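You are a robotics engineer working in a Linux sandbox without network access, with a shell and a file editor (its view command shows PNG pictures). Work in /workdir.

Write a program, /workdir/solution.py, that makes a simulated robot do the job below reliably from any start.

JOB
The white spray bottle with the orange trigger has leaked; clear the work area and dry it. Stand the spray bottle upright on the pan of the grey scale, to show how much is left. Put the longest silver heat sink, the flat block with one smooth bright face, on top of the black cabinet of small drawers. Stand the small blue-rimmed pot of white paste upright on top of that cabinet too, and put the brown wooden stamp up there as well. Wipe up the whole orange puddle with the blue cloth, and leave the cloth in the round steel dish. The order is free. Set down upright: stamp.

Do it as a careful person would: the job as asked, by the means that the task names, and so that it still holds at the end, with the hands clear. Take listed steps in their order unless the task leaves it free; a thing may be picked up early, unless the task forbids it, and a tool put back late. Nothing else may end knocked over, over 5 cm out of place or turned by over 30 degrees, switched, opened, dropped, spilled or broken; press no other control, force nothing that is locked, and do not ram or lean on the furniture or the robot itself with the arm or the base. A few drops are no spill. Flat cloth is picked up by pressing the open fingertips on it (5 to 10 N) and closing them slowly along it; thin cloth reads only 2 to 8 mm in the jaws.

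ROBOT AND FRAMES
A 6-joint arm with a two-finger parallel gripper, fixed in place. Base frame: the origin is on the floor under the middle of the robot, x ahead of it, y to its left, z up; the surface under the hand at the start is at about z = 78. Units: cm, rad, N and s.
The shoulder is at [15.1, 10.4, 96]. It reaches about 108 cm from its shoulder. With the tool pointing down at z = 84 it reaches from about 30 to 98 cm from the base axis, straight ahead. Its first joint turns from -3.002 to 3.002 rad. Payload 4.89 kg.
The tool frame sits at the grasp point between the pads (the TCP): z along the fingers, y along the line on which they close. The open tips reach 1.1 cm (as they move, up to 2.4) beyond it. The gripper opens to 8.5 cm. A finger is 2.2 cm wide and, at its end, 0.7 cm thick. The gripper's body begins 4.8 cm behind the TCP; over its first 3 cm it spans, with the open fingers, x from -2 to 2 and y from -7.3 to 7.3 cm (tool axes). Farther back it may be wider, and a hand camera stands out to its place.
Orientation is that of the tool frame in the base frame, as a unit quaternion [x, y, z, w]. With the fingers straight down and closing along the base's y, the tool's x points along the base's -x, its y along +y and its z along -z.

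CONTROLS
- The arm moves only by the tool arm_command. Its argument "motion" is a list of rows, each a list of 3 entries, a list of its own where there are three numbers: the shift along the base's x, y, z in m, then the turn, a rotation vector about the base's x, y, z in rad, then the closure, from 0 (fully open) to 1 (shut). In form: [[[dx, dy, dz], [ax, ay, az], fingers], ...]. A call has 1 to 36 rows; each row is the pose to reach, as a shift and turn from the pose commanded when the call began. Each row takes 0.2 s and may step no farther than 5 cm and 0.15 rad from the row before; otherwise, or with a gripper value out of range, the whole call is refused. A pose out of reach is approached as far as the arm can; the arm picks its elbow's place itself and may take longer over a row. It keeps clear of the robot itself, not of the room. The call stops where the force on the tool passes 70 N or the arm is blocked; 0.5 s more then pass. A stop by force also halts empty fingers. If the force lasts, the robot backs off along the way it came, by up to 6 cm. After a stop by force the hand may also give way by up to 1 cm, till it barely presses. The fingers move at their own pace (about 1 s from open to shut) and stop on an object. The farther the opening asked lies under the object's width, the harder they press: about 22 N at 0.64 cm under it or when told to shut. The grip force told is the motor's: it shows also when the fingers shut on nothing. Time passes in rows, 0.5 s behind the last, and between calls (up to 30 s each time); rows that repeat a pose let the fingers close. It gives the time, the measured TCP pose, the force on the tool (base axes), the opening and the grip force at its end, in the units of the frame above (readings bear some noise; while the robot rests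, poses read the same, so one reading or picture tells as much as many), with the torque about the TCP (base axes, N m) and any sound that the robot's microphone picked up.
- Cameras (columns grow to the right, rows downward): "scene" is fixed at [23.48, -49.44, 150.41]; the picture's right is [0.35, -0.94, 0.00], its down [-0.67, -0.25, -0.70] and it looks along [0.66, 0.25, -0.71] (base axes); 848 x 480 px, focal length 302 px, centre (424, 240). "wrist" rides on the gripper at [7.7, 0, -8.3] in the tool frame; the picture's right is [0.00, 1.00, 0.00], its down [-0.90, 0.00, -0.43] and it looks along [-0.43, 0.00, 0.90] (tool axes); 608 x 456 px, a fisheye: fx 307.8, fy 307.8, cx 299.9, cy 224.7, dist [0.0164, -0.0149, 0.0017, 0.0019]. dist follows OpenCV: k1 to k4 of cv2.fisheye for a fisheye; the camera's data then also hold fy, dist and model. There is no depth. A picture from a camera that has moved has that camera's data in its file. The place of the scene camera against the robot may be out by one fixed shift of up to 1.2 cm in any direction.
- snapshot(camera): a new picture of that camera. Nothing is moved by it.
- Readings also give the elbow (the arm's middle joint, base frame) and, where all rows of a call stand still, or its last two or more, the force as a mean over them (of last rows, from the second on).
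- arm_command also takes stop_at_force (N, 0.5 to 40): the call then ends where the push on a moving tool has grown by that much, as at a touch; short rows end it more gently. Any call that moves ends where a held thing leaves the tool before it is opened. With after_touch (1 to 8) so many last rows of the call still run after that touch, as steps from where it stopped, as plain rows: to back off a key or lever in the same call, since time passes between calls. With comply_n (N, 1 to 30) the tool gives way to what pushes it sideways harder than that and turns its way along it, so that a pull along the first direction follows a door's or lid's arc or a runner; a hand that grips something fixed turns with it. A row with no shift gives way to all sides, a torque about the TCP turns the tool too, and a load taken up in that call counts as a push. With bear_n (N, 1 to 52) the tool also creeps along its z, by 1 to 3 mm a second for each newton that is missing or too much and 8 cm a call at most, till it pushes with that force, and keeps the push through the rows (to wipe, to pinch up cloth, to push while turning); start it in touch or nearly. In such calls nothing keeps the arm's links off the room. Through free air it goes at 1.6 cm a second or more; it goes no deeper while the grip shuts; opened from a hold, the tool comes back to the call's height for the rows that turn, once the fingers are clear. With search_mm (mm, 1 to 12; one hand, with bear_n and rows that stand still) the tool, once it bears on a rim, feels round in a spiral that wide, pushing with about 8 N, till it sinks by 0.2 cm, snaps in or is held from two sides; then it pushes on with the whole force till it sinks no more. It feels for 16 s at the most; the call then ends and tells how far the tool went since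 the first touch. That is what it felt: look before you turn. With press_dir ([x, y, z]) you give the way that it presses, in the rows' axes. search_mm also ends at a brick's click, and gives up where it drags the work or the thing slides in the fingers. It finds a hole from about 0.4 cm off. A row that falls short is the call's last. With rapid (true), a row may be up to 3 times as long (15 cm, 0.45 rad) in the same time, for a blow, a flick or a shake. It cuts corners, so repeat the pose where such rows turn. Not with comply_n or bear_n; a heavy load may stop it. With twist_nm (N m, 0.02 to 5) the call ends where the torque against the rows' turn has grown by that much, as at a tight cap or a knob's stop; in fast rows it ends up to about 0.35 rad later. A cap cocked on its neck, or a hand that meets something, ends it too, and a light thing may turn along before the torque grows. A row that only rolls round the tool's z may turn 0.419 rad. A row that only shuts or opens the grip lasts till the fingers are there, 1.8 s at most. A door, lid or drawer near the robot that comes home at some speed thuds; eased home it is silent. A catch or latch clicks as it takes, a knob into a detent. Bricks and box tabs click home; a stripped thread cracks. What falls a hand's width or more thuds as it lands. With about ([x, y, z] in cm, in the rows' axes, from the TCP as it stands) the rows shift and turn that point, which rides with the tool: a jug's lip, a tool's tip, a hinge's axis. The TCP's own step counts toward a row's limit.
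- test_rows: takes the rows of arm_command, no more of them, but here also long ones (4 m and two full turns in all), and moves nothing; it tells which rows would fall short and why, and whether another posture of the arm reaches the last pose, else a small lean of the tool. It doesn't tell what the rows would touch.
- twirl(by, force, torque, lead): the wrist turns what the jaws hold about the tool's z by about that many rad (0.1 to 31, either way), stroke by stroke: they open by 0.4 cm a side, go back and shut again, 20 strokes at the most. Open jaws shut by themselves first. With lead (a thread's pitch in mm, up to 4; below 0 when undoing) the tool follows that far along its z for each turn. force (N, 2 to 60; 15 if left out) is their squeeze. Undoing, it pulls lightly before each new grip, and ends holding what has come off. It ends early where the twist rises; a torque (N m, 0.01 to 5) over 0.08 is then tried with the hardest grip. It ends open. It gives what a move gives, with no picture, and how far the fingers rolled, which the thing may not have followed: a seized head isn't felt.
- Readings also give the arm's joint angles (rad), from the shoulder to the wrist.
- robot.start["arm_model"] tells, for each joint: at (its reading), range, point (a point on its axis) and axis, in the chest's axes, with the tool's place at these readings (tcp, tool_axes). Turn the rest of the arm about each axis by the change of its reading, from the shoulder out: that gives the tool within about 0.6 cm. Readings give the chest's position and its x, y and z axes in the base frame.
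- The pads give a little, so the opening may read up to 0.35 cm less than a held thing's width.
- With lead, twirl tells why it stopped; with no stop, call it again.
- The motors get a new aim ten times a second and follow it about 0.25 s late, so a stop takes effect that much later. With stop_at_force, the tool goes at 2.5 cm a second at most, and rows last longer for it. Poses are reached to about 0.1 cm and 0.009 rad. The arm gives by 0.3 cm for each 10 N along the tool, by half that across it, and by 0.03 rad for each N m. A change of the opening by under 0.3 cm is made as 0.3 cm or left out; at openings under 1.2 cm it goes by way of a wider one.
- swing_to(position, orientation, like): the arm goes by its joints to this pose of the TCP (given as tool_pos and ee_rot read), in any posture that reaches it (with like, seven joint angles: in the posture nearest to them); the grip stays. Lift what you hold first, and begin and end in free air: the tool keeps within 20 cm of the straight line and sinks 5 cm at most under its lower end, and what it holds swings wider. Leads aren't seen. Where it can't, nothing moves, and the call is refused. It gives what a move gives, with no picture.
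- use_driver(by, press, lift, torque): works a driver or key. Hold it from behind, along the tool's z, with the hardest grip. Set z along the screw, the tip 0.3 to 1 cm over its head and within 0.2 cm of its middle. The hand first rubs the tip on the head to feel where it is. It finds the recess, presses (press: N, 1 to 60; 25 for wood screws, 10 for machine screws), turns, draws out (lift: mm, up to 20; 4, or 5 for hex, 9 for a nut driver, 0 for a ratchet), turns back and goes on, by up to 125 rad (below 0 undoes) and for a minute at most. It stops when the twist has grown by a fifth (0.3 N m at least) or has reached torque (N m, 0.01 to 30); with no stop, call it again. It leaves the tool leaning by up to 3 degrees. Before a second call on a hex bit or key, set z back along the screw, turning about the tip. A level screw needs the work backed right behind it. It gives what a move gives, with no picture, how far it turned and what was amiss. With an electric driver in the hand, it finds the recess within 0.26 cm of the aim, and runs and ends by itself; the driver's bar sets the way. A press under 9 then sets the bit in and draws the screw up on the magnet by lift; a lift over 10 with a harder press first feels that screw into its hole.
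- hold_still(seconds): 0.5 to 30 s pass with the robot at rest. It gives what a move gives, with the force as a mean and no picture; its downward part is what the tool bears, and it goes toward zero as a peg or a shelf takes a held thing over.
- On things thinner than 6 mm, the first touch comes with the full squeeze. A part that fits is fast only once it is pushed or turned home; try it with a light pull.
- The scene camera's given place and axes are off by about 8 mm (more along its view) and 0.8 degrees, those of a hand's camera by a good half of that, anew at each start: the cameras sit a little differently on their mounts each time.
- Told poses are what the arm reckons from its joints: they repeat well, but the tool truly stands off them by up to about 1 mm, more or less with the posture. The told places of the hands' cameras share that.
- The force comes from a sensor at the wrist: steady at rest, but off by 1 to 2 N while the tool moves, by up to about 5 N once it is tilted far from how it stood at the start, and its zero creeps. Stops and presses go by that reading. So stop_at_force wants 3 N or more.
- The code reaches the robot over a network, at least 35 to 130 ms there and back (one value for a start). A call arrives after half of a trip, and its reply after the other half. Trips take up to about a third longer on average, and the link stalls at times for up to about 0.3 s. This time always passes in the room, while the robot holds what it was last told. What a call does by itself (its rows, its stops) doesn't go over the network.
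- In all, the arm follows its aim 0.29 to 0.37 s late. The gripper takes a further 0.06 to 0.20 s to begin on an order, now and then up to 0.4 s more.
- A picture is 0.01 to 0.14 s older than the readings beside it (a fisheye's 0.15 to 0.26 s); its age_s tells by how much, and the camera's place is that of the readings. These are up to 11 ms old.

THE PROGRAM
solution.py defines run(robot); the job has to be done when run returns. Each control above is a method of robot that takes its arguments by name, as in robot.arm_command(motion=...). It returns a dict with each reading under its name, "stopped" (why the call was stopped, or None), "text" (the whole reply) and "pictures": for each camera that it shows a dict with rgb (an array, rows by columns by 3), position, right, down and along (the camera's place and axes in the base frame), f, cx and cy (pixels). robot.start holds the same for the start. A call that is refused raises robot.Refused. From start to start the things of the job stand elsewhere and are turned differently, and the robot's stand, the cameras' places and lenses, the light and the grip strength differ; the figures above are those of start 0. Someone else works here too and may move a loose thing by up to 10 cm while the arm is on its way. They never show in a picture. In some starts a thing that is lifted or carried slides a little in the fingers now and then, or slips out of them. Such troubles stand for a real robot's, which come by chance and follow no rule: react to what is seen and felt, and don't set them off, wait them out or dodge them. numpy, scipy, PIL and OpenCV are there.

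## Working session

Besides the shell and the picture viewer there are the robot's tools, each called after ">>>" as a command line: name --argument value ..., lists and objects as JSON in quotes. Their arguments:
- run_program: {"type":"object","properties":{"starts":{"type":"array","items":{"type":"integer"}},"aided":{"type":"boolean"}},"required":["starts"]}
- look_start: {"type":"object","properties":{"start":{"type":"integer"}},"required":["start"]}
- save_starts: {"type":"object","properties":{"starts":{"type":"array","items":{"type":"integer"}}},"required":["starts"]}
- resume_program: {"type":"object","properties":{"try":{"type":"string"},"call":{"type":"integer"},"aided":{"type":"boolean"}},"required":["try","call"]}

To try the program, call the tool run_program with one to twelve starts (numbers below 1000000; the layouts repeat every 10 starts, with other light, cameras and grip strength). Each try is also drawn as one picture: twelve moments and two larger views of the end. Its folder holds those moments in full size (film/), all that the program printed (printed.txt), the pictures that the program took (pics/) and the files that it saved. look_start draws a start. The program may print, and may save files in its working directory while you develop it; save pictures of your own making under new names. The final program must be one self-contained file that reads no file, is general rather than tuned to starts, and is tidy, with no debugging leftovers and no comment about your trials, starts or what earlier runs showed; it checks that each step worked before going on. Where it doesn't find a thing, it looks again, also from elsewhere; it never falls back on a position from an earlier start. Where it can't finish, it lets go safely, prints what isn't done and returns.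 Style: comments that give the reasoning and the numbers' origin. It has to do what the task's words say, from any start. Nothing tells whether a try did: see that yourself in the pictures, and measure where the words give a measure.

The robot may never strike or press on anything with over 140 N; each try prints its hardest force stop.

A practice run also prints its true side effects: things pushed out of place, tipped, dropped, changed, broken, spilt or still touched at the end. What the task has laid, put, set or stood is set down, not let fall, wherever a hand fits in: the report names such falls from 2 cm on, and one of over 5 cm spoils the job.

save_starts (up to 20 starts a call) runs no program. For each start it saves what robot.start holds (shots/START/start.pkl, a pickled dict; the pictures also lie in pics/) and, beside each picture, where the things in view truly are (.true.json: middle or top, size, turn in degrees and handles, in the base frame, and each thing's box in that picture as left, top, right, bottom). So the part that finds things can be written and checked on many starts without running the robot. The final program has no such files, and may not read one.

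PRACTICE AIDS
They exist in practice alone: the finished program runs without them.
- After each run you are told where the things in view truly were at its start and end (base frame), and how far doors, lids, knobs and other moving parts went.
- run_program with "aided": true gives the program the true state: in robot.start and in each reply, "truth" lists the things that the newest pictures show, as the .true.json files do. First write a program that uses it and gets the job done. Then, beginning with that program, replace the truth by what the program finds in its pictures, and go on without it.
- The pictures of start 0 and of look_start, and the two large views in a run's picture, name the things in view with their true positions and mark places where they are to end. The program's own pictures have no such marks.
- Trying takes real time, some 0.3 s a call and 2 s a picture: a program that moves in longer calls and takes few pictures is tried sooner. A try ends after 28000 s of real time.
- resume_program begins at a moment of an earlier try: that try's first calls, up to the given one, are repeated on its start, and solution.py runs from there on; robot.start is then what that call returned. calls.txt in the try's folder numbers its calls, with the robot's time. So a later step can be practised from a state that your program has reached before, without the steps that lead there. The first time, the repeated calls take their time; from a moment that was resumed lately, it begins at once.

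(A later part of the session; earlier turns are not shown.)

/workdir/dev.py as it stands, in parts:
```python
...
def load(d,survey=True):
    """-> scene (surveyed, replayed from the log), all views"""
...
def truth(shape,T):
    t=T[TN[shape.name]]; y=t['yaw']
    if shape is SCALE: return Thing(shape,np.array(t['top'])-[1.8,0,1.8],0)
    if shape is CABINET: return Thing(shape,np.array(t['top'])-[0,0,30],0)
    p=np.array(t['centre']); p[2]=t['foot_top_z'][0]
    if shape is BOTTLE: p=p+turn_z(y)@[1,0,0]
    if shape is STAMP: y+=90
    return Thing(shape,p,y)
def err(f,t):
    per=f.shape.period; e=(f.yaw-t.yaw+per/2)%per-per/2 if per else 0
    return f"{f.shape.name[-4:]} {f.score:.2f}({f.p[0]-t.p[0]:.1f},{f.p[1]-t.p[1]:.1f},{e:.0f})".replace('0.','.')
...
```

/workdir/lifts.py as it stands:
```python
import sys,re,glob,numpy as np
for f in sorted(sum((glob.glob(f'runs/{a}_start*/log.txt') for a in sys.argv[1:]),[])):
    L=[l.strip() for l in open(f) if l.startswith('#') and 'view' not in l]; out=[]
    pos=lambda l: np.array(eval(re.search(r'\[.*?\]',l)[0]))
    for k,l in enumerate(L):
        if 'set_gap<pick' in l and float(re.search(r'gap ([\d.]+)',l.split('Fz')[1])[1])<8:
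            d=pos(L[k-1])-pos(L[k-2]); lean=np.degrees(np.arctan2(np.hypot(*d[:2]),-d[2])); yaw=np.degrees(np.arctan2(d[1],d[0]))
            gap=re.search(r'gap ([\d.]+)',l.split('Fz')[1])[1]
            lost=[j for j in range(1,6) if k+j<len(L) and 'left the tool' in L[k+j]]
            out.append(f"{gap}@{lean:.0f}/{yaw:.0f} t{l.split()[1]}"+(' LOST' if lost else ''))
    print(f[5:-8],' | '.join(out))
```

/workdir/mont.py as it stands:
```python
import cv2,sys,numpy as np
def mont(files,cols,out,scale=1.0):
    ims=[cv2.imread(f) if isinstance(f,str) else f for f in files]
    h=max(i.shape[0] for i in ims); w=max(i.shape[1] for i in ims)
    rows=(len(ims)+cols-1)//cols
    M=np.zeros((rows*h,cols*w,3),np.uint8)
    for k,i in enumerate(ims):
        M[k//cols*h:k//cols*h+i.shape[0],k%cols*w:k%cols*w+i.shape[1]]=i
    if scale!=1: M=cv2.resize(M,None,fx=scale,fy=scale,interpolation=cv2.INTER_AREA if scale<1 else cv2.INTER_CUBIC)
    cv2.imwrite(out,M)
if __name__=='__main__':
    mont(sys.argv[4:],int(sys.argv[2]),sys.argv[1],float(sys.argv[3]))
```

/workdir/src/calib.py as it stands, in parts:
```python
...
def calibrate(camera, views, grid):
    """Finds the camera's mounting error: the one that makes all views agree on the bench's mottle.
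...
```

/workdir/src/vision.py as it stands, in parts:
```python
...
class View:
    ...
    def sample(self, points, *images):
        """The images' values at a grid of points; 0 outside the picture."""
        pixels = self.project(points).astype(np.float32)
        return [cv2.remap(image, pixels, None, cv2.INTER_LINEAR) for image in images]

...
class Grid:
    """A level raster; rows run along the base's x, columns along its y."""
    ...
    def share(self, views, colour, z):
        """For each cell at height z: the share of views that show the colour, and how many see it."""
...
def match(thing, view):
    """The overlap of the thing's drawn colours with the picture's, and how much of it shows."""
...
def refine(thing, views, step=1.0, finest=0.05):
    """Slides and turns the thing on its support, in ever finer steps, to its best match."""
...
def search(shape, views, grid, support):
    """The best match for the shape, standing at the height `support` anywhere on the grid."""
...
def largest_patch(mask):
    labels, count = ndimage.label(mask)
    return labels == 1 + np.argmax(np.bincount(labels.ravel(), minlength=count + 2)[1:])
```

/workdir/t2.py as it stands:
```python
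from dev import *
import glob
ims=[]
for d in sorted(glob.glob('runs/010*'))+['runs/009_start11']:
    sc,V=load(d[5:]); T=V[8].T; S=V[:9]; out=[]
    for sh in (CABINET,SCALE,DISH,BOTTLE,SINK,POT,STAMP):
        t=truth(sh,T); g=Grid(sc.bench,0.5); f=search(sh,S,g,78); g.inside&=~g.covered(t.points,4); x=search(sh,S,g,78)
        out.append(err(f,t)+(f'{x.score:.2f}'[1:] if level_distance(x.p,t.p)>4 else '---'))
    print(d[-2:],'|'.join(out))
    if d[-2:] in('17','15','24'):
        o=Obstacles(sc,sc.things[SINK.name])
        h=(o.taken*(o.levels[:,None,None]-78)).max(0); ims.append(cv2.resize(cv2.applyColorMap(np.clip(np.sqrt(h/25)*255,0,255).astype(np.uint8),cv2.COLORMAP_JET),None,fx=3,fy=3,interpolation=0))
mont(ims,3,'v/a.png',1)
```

View /workdir/start0/pics/000_scene.png

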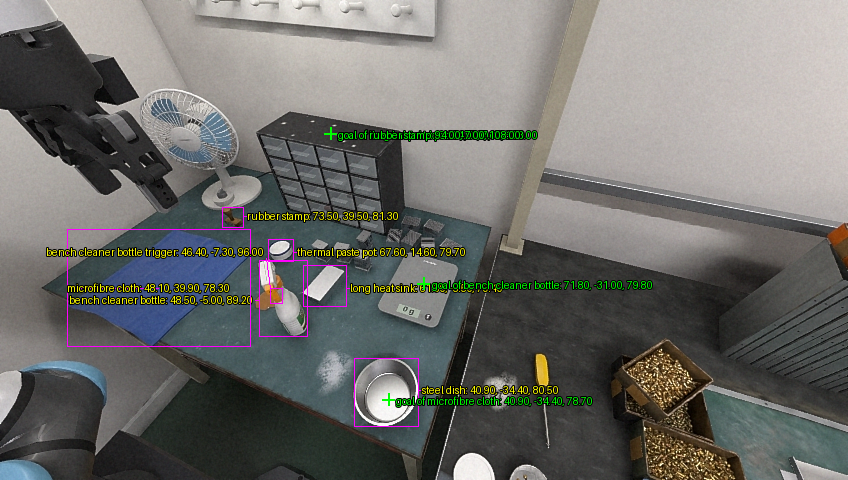

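```bash
cd /workdir && sed -n '/^def run/,$p' runs/007_start0/solution.py; cat runs/007_start0/printed.txt | cut -c1-220 | head -50; sed -n '/^def run/,$p' runs/004_start0/solution.py | head -60
```

```text
def run(robot):
    a=Arm(robot); a.last=robot.hold_still(seconds=0.5); a.grip=1
    def sn(c='wrist'):
        r=a.snap(c)
        for t in r['truth']:
            if 'cloth' in t['name']: print(t['centre'],t['top_z'],[(round(float(np.hypot(*(c-d)[:2])),1),c[2]) for c in t['own_corners']],t['lies_open']); cl=t
            if 'dish' in t['name']: print('   ',t['centre'],t['yaw'])
        return cl
    d=np.array([40.9,-34.4,78])
    a.path([([42,8,104],ori()),([42,8,98],ori())])
    a.path([([50,8,88],ori()),([62,8,82],ori())],step=2.5); sn()
    a.fingers(0); a.go([62,8,90]); a.go([58,8,100]); cl=sn()
    c=np.array([52.5,cl['centre'][1],78]); print(c)
    a.go(c+[0,0,6]); brief('touch',a.go(c,step=0.4,stop_at_force=6))
    n=8
    r=a.last=robot.arm_command(motion=[[[0,0,0],[0,0,0],0]]*3+[[[0,0,0],[0,0,0],(k+1)/n] for k in range(n)]+[[[0,0,0],[0,0,0],1]]*3,bear_n=9); a.grip=1
    brief('pinch',r); sn()
    brief('up',a.go(c+[0,0,22])); sn(); sn('scene')
    a.go(d+[0,0,22]); a.go(d+[0,0,9],step=2); sn()
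    brief('dn',a.go(d+[0,0,3],step=0.5,stop_at_force=10)); sn()
    a.fingers(0.3); a.go(d+[0,0,14],step=2); a.go(d+[5,0,20]); sn(); sn('scene')
[55.3, 8.4, 79.8] 83.6 [(51.7, 78.6), (32.3, 79.5), (39.9, 78.3), (49.8, 78.4)] 0.26
    [40.9, -34.4, 80.5] -131.0
[55.3, 8.4, 79.9] 83.5 [(51.7, 78.4), (32.4, 79.3), (39.9, 78.3), (49.8, 78.3)] 0.26
    [40.9, -34.4, 80.5] -131.0
[52.5  8.4 78. ]
stopped stopped in row 12: the force on the tool changed by as much as was asked; the commanded pose now lies on the row's line, as far along as the tool got
touch 166.9 [52.51, 8.43, 80.52] F [0.3, 0.5, 4.0] gap 8.56 1.1 stopped in row 12: the force on the tool changed by as much  []
pinch 173.4 [52.56, 8.48, 81.69] F [0.3, 3.5, 8.0] gap 2.0 20.4  []
[55.0, 8.3, 80.0] 83.9 [(49.6, 78.4), (34.9, 80.2), (40.8, 78.3), (47.0, 78.2)] 0.2
    [40.9, -34.4, 80.5] -131.0
up 175.2 [52.4, 8.36, 99.68] F [-0.1, 0.1, -0.9] gap 1.84 16.3  []
[55.0, 8.3, 96.5] 101.7 [(43.7, 89.4), (40.5, 89.0), (42.4, 90.2), (46.1, 91.2)] 0.14
    [40.9, -34.4, 80.5] -131.0
[55.0, 8.3, 96.5] 101.7 [(43.7, 89.3), (40.9, 88.9), (42.5, 90.2), (46.1, 91.2)] 0.14
    [40.9, -34.4, 80.5] -131.0
[43.5, -34.6, 84.1] 89.1 [(5.6, 82.4), (3.9, 78.7), (2.7, 78.6), (2.6, 78.7)] 0.14
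    [40.9, -34.4, 80.5] -131.0
stopped stopped in row 13: the force on the tool changed by as much as was asked; the commanded pose now lies on the row's line, as far along as the tool got
dn 183.7 [40.94, -34.41, 82.52] F [0.1, 0.3, 4.6] gap 1.84 16.8 stopped in row 13: the force on the tool changed by as much  []
[43.1, -34.7, 81.8] 87.3 [(5.4, 81.7), (3.9, 78.6), (2.8, 78.7), (2.9, 78.6)] 0.13
    [40.9, -34.4, 80.5] -131.0
[43.0, -34.6, 82.3] 87.0 [(5.4, 81.3), (3.6, 78.6), (2.8, 79.0), (3.6, 78.6)] 0.15
    [40.9, -34.4, 80.5] -131.0
[43.0, -34.6, 82.3] 87.0 [(5.4, 81.3), (3.6, 78.6), (2.8, 79.0), (3.6, 78.6)] 0.15
    [40.9, -34.4, 80.5] -131.0
def run(robot):
    a=Arm(robot); a.last=robot.hold_still(seconds=0.5)
    def sn(c='wrist'):
        r=a.snap(c)
        for t in r['truth']:
            if 'cloth' in t['name']: print({k:v for k,v in t.items() if k not in('box','name','corners')})
    c=np.array([48.1,39.9,78.])
    a.go(c+[0,0,15],ori(0,0)); a.go(c+[0,0,3])
    brief('touch',a.go(c,step=0.15,stop_at_force=4))
    n=14
    r=a.last=robot.arm_command(motion=[[[0,0,0],[0,0,0],0]]*3+[[[0,0,0],[0,0,0],(k+1)/n] for k in range(n)]+[[[0,0,0],[0,0,0],1]]*3,bear_n=7); a.grip=1
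    print(r['text']); sn(); 
    brief('up',a.go(a.p+[0,0,10],step=2)); sn(); sn('scene')
    brief('up',a.go(a.p+[0,0,20],step=2)); sn(); sn('scene')
    p=np.array([52.3,9.5,78.])
    brief('over',a.go(p+[0,0,30])); sn(); sn('scene')
    brief('dn',a.go(p+[0,0,8],step=2))
    brief('touch',a.go(p,step=0.2,stop_at_force=5)); sn(); sn('scene')
    pts=[(2.5*np.cos(t),2.5*np.sin(t)) for t in np.linspace(0,4*np.pi,24)]+[(0,0)]
    r=a.last=robot.arm_command(motion=[[[x/100,y/100,0],[0,0,0],1] for x,y in pts],bear_n=8)
    print(r['text'])
    brief('up',a.go(p+[0,0,30],step=2)); sn()
    d=np.array([40.9,-34.4,78])
    brief('over',a.go(d+[0,0,32])); sn(); sn('scene')
    brief('dn',a.go(d+[0,0,16],step=1)); sn('scene')
    brief('dn',a.go(d+[0,0,6],step=1)); sn('scene')
    a.fingers(0); a.go(d+[0,0,25]); sn(); sn('scene')
```

```bash
cd /workdir && time python3 t2.py
```

```text
12 inet .87(-.1,-.2,0)---|cale .93(-.1,.0,-0)---|dish .88(.2,.3,0).76|ttle .80(.1,.1,0).42|sink .98(.1,.0,0).81| pot .53(.2,.1,0).17|tamp .85(.2,.1,-0).68
14 inet .82(-.8,-.1,0)---|cale .88(-.1,.1,0).55|dish .90(.1,.1,0).75|ttle .80(.0,.0,0).40|sink .98(.0,.0,0).82| pot .62(-.0,.1,0).17|tamp .80(.1,.1,-8).67
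15 inet .79(-.6,.1,1).71|cale .78(-.1,-.1,0).71|dish .88(.1,.2,0).74|ttle .79(-.0,-.0,-2).43|sink .98(.1,-.1,-0).80| pot .60(.0,.0,0).17|tamp .82(.1,-.1,-6).66
16 inet .76(.4,3.6,-3)---|cale .84(-.2,-.1,-1)---|dish .84(-.1,.3,0).75|ttle .79(-.2,-.1,0).34|sink .98(-.2,-.1,1).80| pot .49(-.0,-.1,0).17|tamp .80(-.0,-.1,-8).67
17 inet .86(-.2,-.4,0).68|cale .93(-.2,-.2,-0).37|dish .88(.2,.1,0).76|ttle .73(-.1,-.2,-1).21|sink .97(-.0,-.2,0).81| pot .54(.1,-.1,0).17|tamp .84(.1,-.1,0).67
18 inet .86(-.3,-.4,0)---|cale .86(-.3,-.3,0)---|dish .81(.2,.2,0).74|ttle .77(.1,-.4,-1).43|sink .98(-.1,-.1,0).81| pot .50(-.0,-.1,0).17|tamp .83(-.0,-.2,-6).61
19 inet .80(-.6,-.3,0)---|cale .92(-.1,.0,0)---|dish .84(-.1,.3,0).75|ttle .51(-.1,.0,-178).40|sink .98(.0,-.1,1).80| pot .51(.1,-.0,0).17|tamp .80(.2,.0,-9).67
20 inet .80(-.3,-.2,-0)---|cale .91(-.2,.2,0).49|dish .90(.2,.4,0).74|ttle .80(.0,.2,-0).40|sink .95(-.0,.2,0).80| pot .47(-.0,.2,0).17|tamp .81(.1,.2,-6).67
21 inet .80(-.7,-.2,0)---|cale .79(-.1,.1,0).73|dish .83(.2,.4,0).74|ttle .80(.1,.1,-0).43|sink .98(.0,-.1,-1).81| pot .49(.1,.1,0).17|tamp .81(.2,.1,-8).66
22 inet .88(-.4,-.2,0)---|cale .92(-.3,.1,-0)---|dish .89(.0,.3,0).74|ttle .54(-.2,.0,-174).19|sink .98(-.1,.1,0).81| pot .56(-.1,.1,0).17|tamp .85(-.1,.1,-0).68
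23 inet .80(-.4,-.1,2).65|cale .77(-.2,-.1,-0).60|dish .82(.2,.5,0).75|ttle .73(-.1,-.1,0).43|sink .96(.1,-.0,-0).81| pot .31(.1,.0,0).17|tamp .81(.1,-.0,-6).62
24 inet .82(-.3,.1,-0)---|cale .87(-.2,.1,0)---|dish .89(.0,.1,0).74|ttle .79(-.1,.0,0).43|sink .96(-.1,.0,0).82| pot .51(.0,.2,0).17|tamp .80(.1,.1,-10).67
11 inet .80(-.8,-.3,0)---|cale .82(-.4,-.1,-0).34|dish .83(.0,.4,0).75|ttle .79(-.0,-.0,0).46|sink .97(-.1,-.2,0).82| pot .30(-.1,.0,0).17|tamp .81(.0,-.0,-5).66
real	2m30.170s
user	2m32.321s
sys	0m1.651s
```

```bash
cd /workdir && python3 lifts.py 009 010 && grep -h "left the tool" runs/009*/log.txt runs/010*/log.txt | cut -c1-140; cat runs/010_start19/printed.txt | head; sed -n 1,12p runs/010_start19/calls.txt
```

```text
009_start11 2.4@1/0 t55s | 5.8@22/-45 t117s LOST | 6.4@34/1 t236s | 2.48@34/36 t272s
009_start13 2.4@2/45 t52s | 5.8@37/-76 t87s | 6.4@34/-2 t121s | 2.36@37/50 t154s
010_start12 2.4@11/133 t53s
010_start14 2.4@1/0 t52s | 5.8@29/-97 t88s | 6.36@34/16 t123s LOST | 6.32@22/0 t149s | 2.45@35/28 t182s
010_start15 2.4@2/0 t55s | 5.81@35/-94 t91s LOST | 5.81@28/-95 t122s LOST | 5.81@37/-91 t152s LOST | 5.81@22/-85 t183s | 6.37@28/46 t216s LOST | 6.37@21/14 t245s | 2.35@35/15 t281s
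010_start16 2.41@1/45 t57s | 5.8@22/-82 t93s | 6.36@34/0 t127s | 2.44@35/40 t161s
010_start17 2.41@1/-45 t56s
010_start18 2.41@12/120 t53s | 5.81@35/-7 t88s LOST | 5.85@29/-5 t115s | 6.39@35/0 t147s | 2.35@29/61 t180s
010_start19 2.4@2/-18 t55s | 5.8@35/36 t90s LOST | 5.8@22/34 t118s | 6.33@34/0 t152s LOST | 6.4@22/15 t181s | 2.44@36/38 t214s
010_start20 2.39@1/90 t56s | 5.81@21/-2 t91s | 6.31@29/-31 t126s | 2.36@36/50 t159s
010_start21 2.4@0/0 t54s | 5.8@23/-51 t90s | 6.24@35/-14 t141s | 2.44@29/42 t174s
010_start22 2.4@12/135 t54s
010_start23 2.41@2/45 t57s | 5.8@36/-78 t93s | 6.41@35/2 t192s | 2.44@28/27 t227s
010_start24 2.4@1/-117 t53s | 5.8@22/-93 t91s | 6.35@35/16 t125s | 2.4@34/32 t162s
#71 122s travel<place [67.5, -8.9, 117.6] Fz -0.2 gap 0.32 STOP stopped in row 11: the held thing left the tool; the commanded pose is now t
#71 124s pick [74.0, 16.4, 85.0] Fz 0.3 gap 2.96 STOP stopped in row 6: the held thing left the tool; the commanded pose is now the measured
#56 95s travel<place [60.1, -16.6, 110.0] Fz -4.7 gap 1.51 STOP stopped in row 7: the held thing left the tool; the commanded pose is now th
#73 125s travel<place [60.4, -14.3, 103.8] Fz -3.7 gap 1.67 STOP stopped in row 6: the held thing left the tool; the commanded pose is now t
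#90 157s travel<place [63.5, -11.9, 117.7] Fz -4.3 gap 0.97 STOP stopped in row 11: the held thing left the tool; the commanded pose is now 
#123 221s travel<place [71.7, 18.2, 117.7] Fz 1.1 gap 0.59 STOP stopped in row 10: the held thing left the tool; the commanded pose is now t
#56 91s travel<place [53.3, -17.2, 101.9] Fz -0.6 gap 0.92 STOP stopped in row 5: the held thing left the tool; the commanded pose is now th
#56 95s travel<place [58.2, -16.5, 115.4] Fz 0.8 gap 1.64 STOP stopped in row 9: the held thing left the tool; the commanded pose is now the
#89 155s travel<place [75.7, 8.1, 100.3] Fz -0.3 gap 3.04 STOP stopped in row 5: the held thing left the tool; the commanded pose is now the
1 2.9 s arm_command
2 4.1 s hold_still
3 4.2 s snapshot
4 6.7 s arm_command
5 7.8 s hold_still
6 8.0 s snapshot
7 10.7 s arm_command
8 11.8 s hold_still
9 11.9 s snapshot
10 13.9 s arm_command
11 15.0 s hold_still
12 15.1 s snapshot
```

View /workdir/v/a.png

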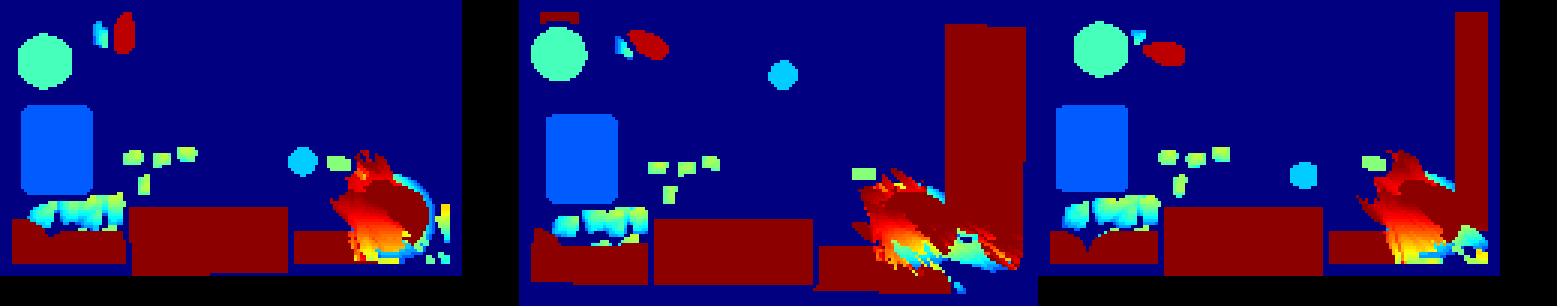

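```bash
cd /workdir && cat > t4.py <<'E'
from dev import *
import glob
ims=[]
for s in (14,15,16,18,19,20,21,23,24):
    sc,V=load(f'010_start{s}',False)
    g=Grid(REACH,1.0); sh=g.share(V[:9],'teal',78)[0]
    out=[]
    for th in (.6,.7,.8):
        teal=ndimage.binary_opening(sh>th,iterations=2); teal&=largest_patch(ndimage.binary_dilation(teal,iterations=8))
        r=cv2.minAreaRect(g.xy[teal].astype(np.float32)); b=cv2.boxPoints(r); o=np.array(V[8].T['small parts cabinet top']['top'][:2])-[94,7]
        out.append(f'{(b.min(0)-o).round()} {(b.max(0)-o).round()} a{(r[2]+45)%90-45:.0f}')
        if th==.7: sc.bench=b
    print(s,' | '.join(out))
    calibrate(sc.camera,V[:9],Grid(sc.bench,.2))
    W=V[-6:]; g=Grid(box((38+o[0],66+o[0]),(-9+o[1],23+o[1]),(0,)),0.15)
    a=W[4].sample(g.at(78),W[4].rgb)[0][...,::-1]; b=cv2.cvtColor((g.share(W,'orange',78)[0]*255).astype(np.uint8),cv2.COLOR_GRAY2BGR)
    c=cv2.cvtColor((g.share(V[:9],'orange',78)[0]*255).astype(np.uint8),cv2.COLOR_GRAY2BGR)
    ims.append(np.vstack([a,b,c]))
    t=truth(CABINET,V[8].T); f=search(CABINET,V[:9],Grid(sc.bench,.5),78); C=V[-10:-8]
    print('    ',err(f,t),err(refine(f,C,.6),t),err(refine(f,C+V[6:8],.6),t),[round(match(t,v)[1],2) for v in C+V[6:8]])
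mont(ims,9,'v/a.png',0.85)
E
python3 t4.py
```

```text
14 [ 33. -44.] [102.  71.] a0 | [ 33. -44.] [102.  71.] a0 | [ 33. -44.] [102.  70.] a0
     inet .82(-.8,-.1,0) inet .70(-.8,-.1,0) inet .78(-.7,-.1,0) [np.float64(0.99), np.float64(0.99), np.float64(0.96), np.float64(0.91)]
15 [ 33. -45.] [102.  70.] a0 | [ 33. -45.] [102.  70.] a0 | [ 32. -46.] [99. 71.] a-1
     inet .79(-.6,.1,1) inet .70(-.3,-.0,-0) inet .77(-.6,-.1,-1) [np.float64(0.99), np.float64(0.99), np.float64(0.91), np.float64(0.94)]
16 [ 33. -44.] [102.  70.] a0 | [ 34. -44.] [102.  70.] a0 | [ 33. -45.] [100.  71.] a-1
     inet .80(-.5,2.2,0) inet .70(-.8,-.2,0) inet .74(-.4,1.9,-0) [np.float64(0.99), np.float64(0.99), np.float64(0.96), np.float64(0.91)]
18 [ 33. -44.] [101.  70.] a0 | [ 33. -44.] [101.  69.] a0 | [ 33. -45.] [101.  70.] a-1
     inet .86(-.3,-.4,0) inet .70(-.4,-.2,-0) inet .79(-.3,-.4,0) [np.float64(0.99), np.float64(0.99), np.float64(0.97), np.float64(0.94)]
19 [ 33. -44.] [102.  70.] a0 | [ 33. -44.] [102.  70.] a0 | [ 32. -45.] [101.  70.] a-1
     inet .80(-.6,-.3,0) inet .69(-.1,-.1,-0) inet .76(-.3,-.1,0) [np.float64(0.99), np.float64(0.99), np.float64(0.96), np.float64(0.91)]
20 [ 32. -45.] [103.  72.] a-1 | [ 32. -45.] [103.  72.] a-1 | [ 32. -45.] [102.  72.] a-1
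     inet .80(-.5,-.1,0) inet .71(-.5,.4,-1) inet .78(-.5,.0,1) [np.float64(0.97), np.float64(0.94), np.float64(0.95), np.float64(0.86)]
21 [ 34. -44.] [103.  71.] a0 | [ 34. -44.] [102.  71.] a0 | [ 34. -44.] [101.  71.] a0
     inet .80(-.7,-.2,0) inet .71(-.7,.1,-0) inet .77(-.7,-.1,0) [np.float64(0.99), np.float64(0.94), np.float64(0.94), np.float64(0.91)]
23 [ 32. -46.] [104.  72.] a-1 | [ 32. -46.] [104.  72.] a-1 | [ 32. -45.] [97. 72.] a-1
     inet .78(-.7,-.1,0) inet .68(-.3,-.1,-0) inet .76(-.7,.0,-0) [np.float64(0.99), np.float64(0.99), np.float64(0.92), np.float64(0.94)]
24 [ 34. -44.] [102.  71.] a0 | [ 34. -44.] [102.  71.] a0 | [ 34. -43.] [101.  71.] a0
     inet .82(-.4,.1,-0) inet .69(-.7,.1,-0) inet .78(-.9,-.0,-0) [np.float64(0.99), np.float64(0.99), np.float64(0.96), np.float64(0.91)]
```

View /workdir/v/a.png

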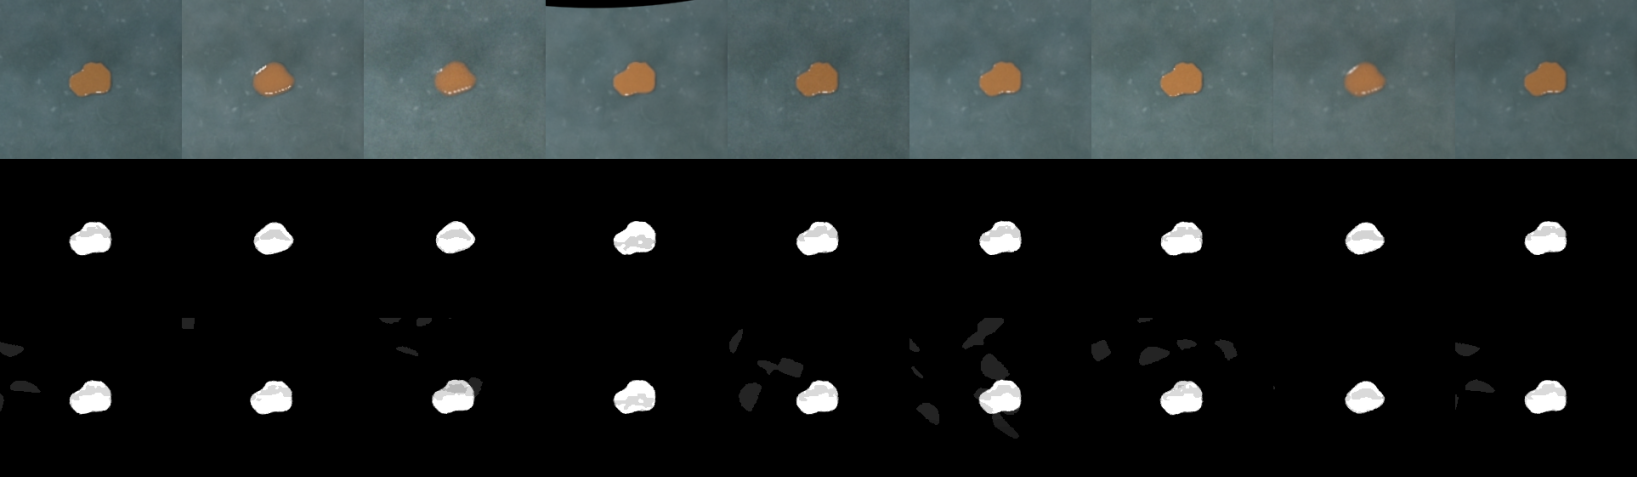

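```bash
cd /workdir && grep -h "STOP" runs/010*/log.txt | sed 's/.*STOP //; s/row [0-9]*/row N/' | cut -c1-100 | sort | uniq -c; tail -5 runs/010_start12/log.txt | cut -c1-200; grep -n "travel<place" runs/010_start12/log.txt | cut -c1-200; grep -h "gap 0\.[0-2]" runs/0*/log.txt | head -3 | cut -c1-150
```

```text
     36 stopped in row N: the force on the tool changed by as much as was asked; the commanded pose now lies
      2 stopped in row N: the held thing left the tool; the commanded pose is now the measured one 
      6 stopped in row N: the held thing left the tool; the commanded pose is now the measured one ['heard: 
           ~~~~~~~~~~~~^^
Refused: row 1 steps farther than a row can; nothing moved
35:#37 62s travel<place [55.1, -0.3, 108.5] Fz -5.7 gap 2.4  
up 109.4 [ 80.7  18.1 116. ] Fz -0.3 gap 0.0  rel [12.7  0.1 34. ] yaw -163 tilt 0 c [81.6, 18.1, 79.7]  
up 42.9 [ 40.9 -24.2 109. ] Fz -1.1 gap 0.0 stopped in row 2: the held thing left the tool; the commanded pose is now the measured one rel [ 0.1 -0.1 
```

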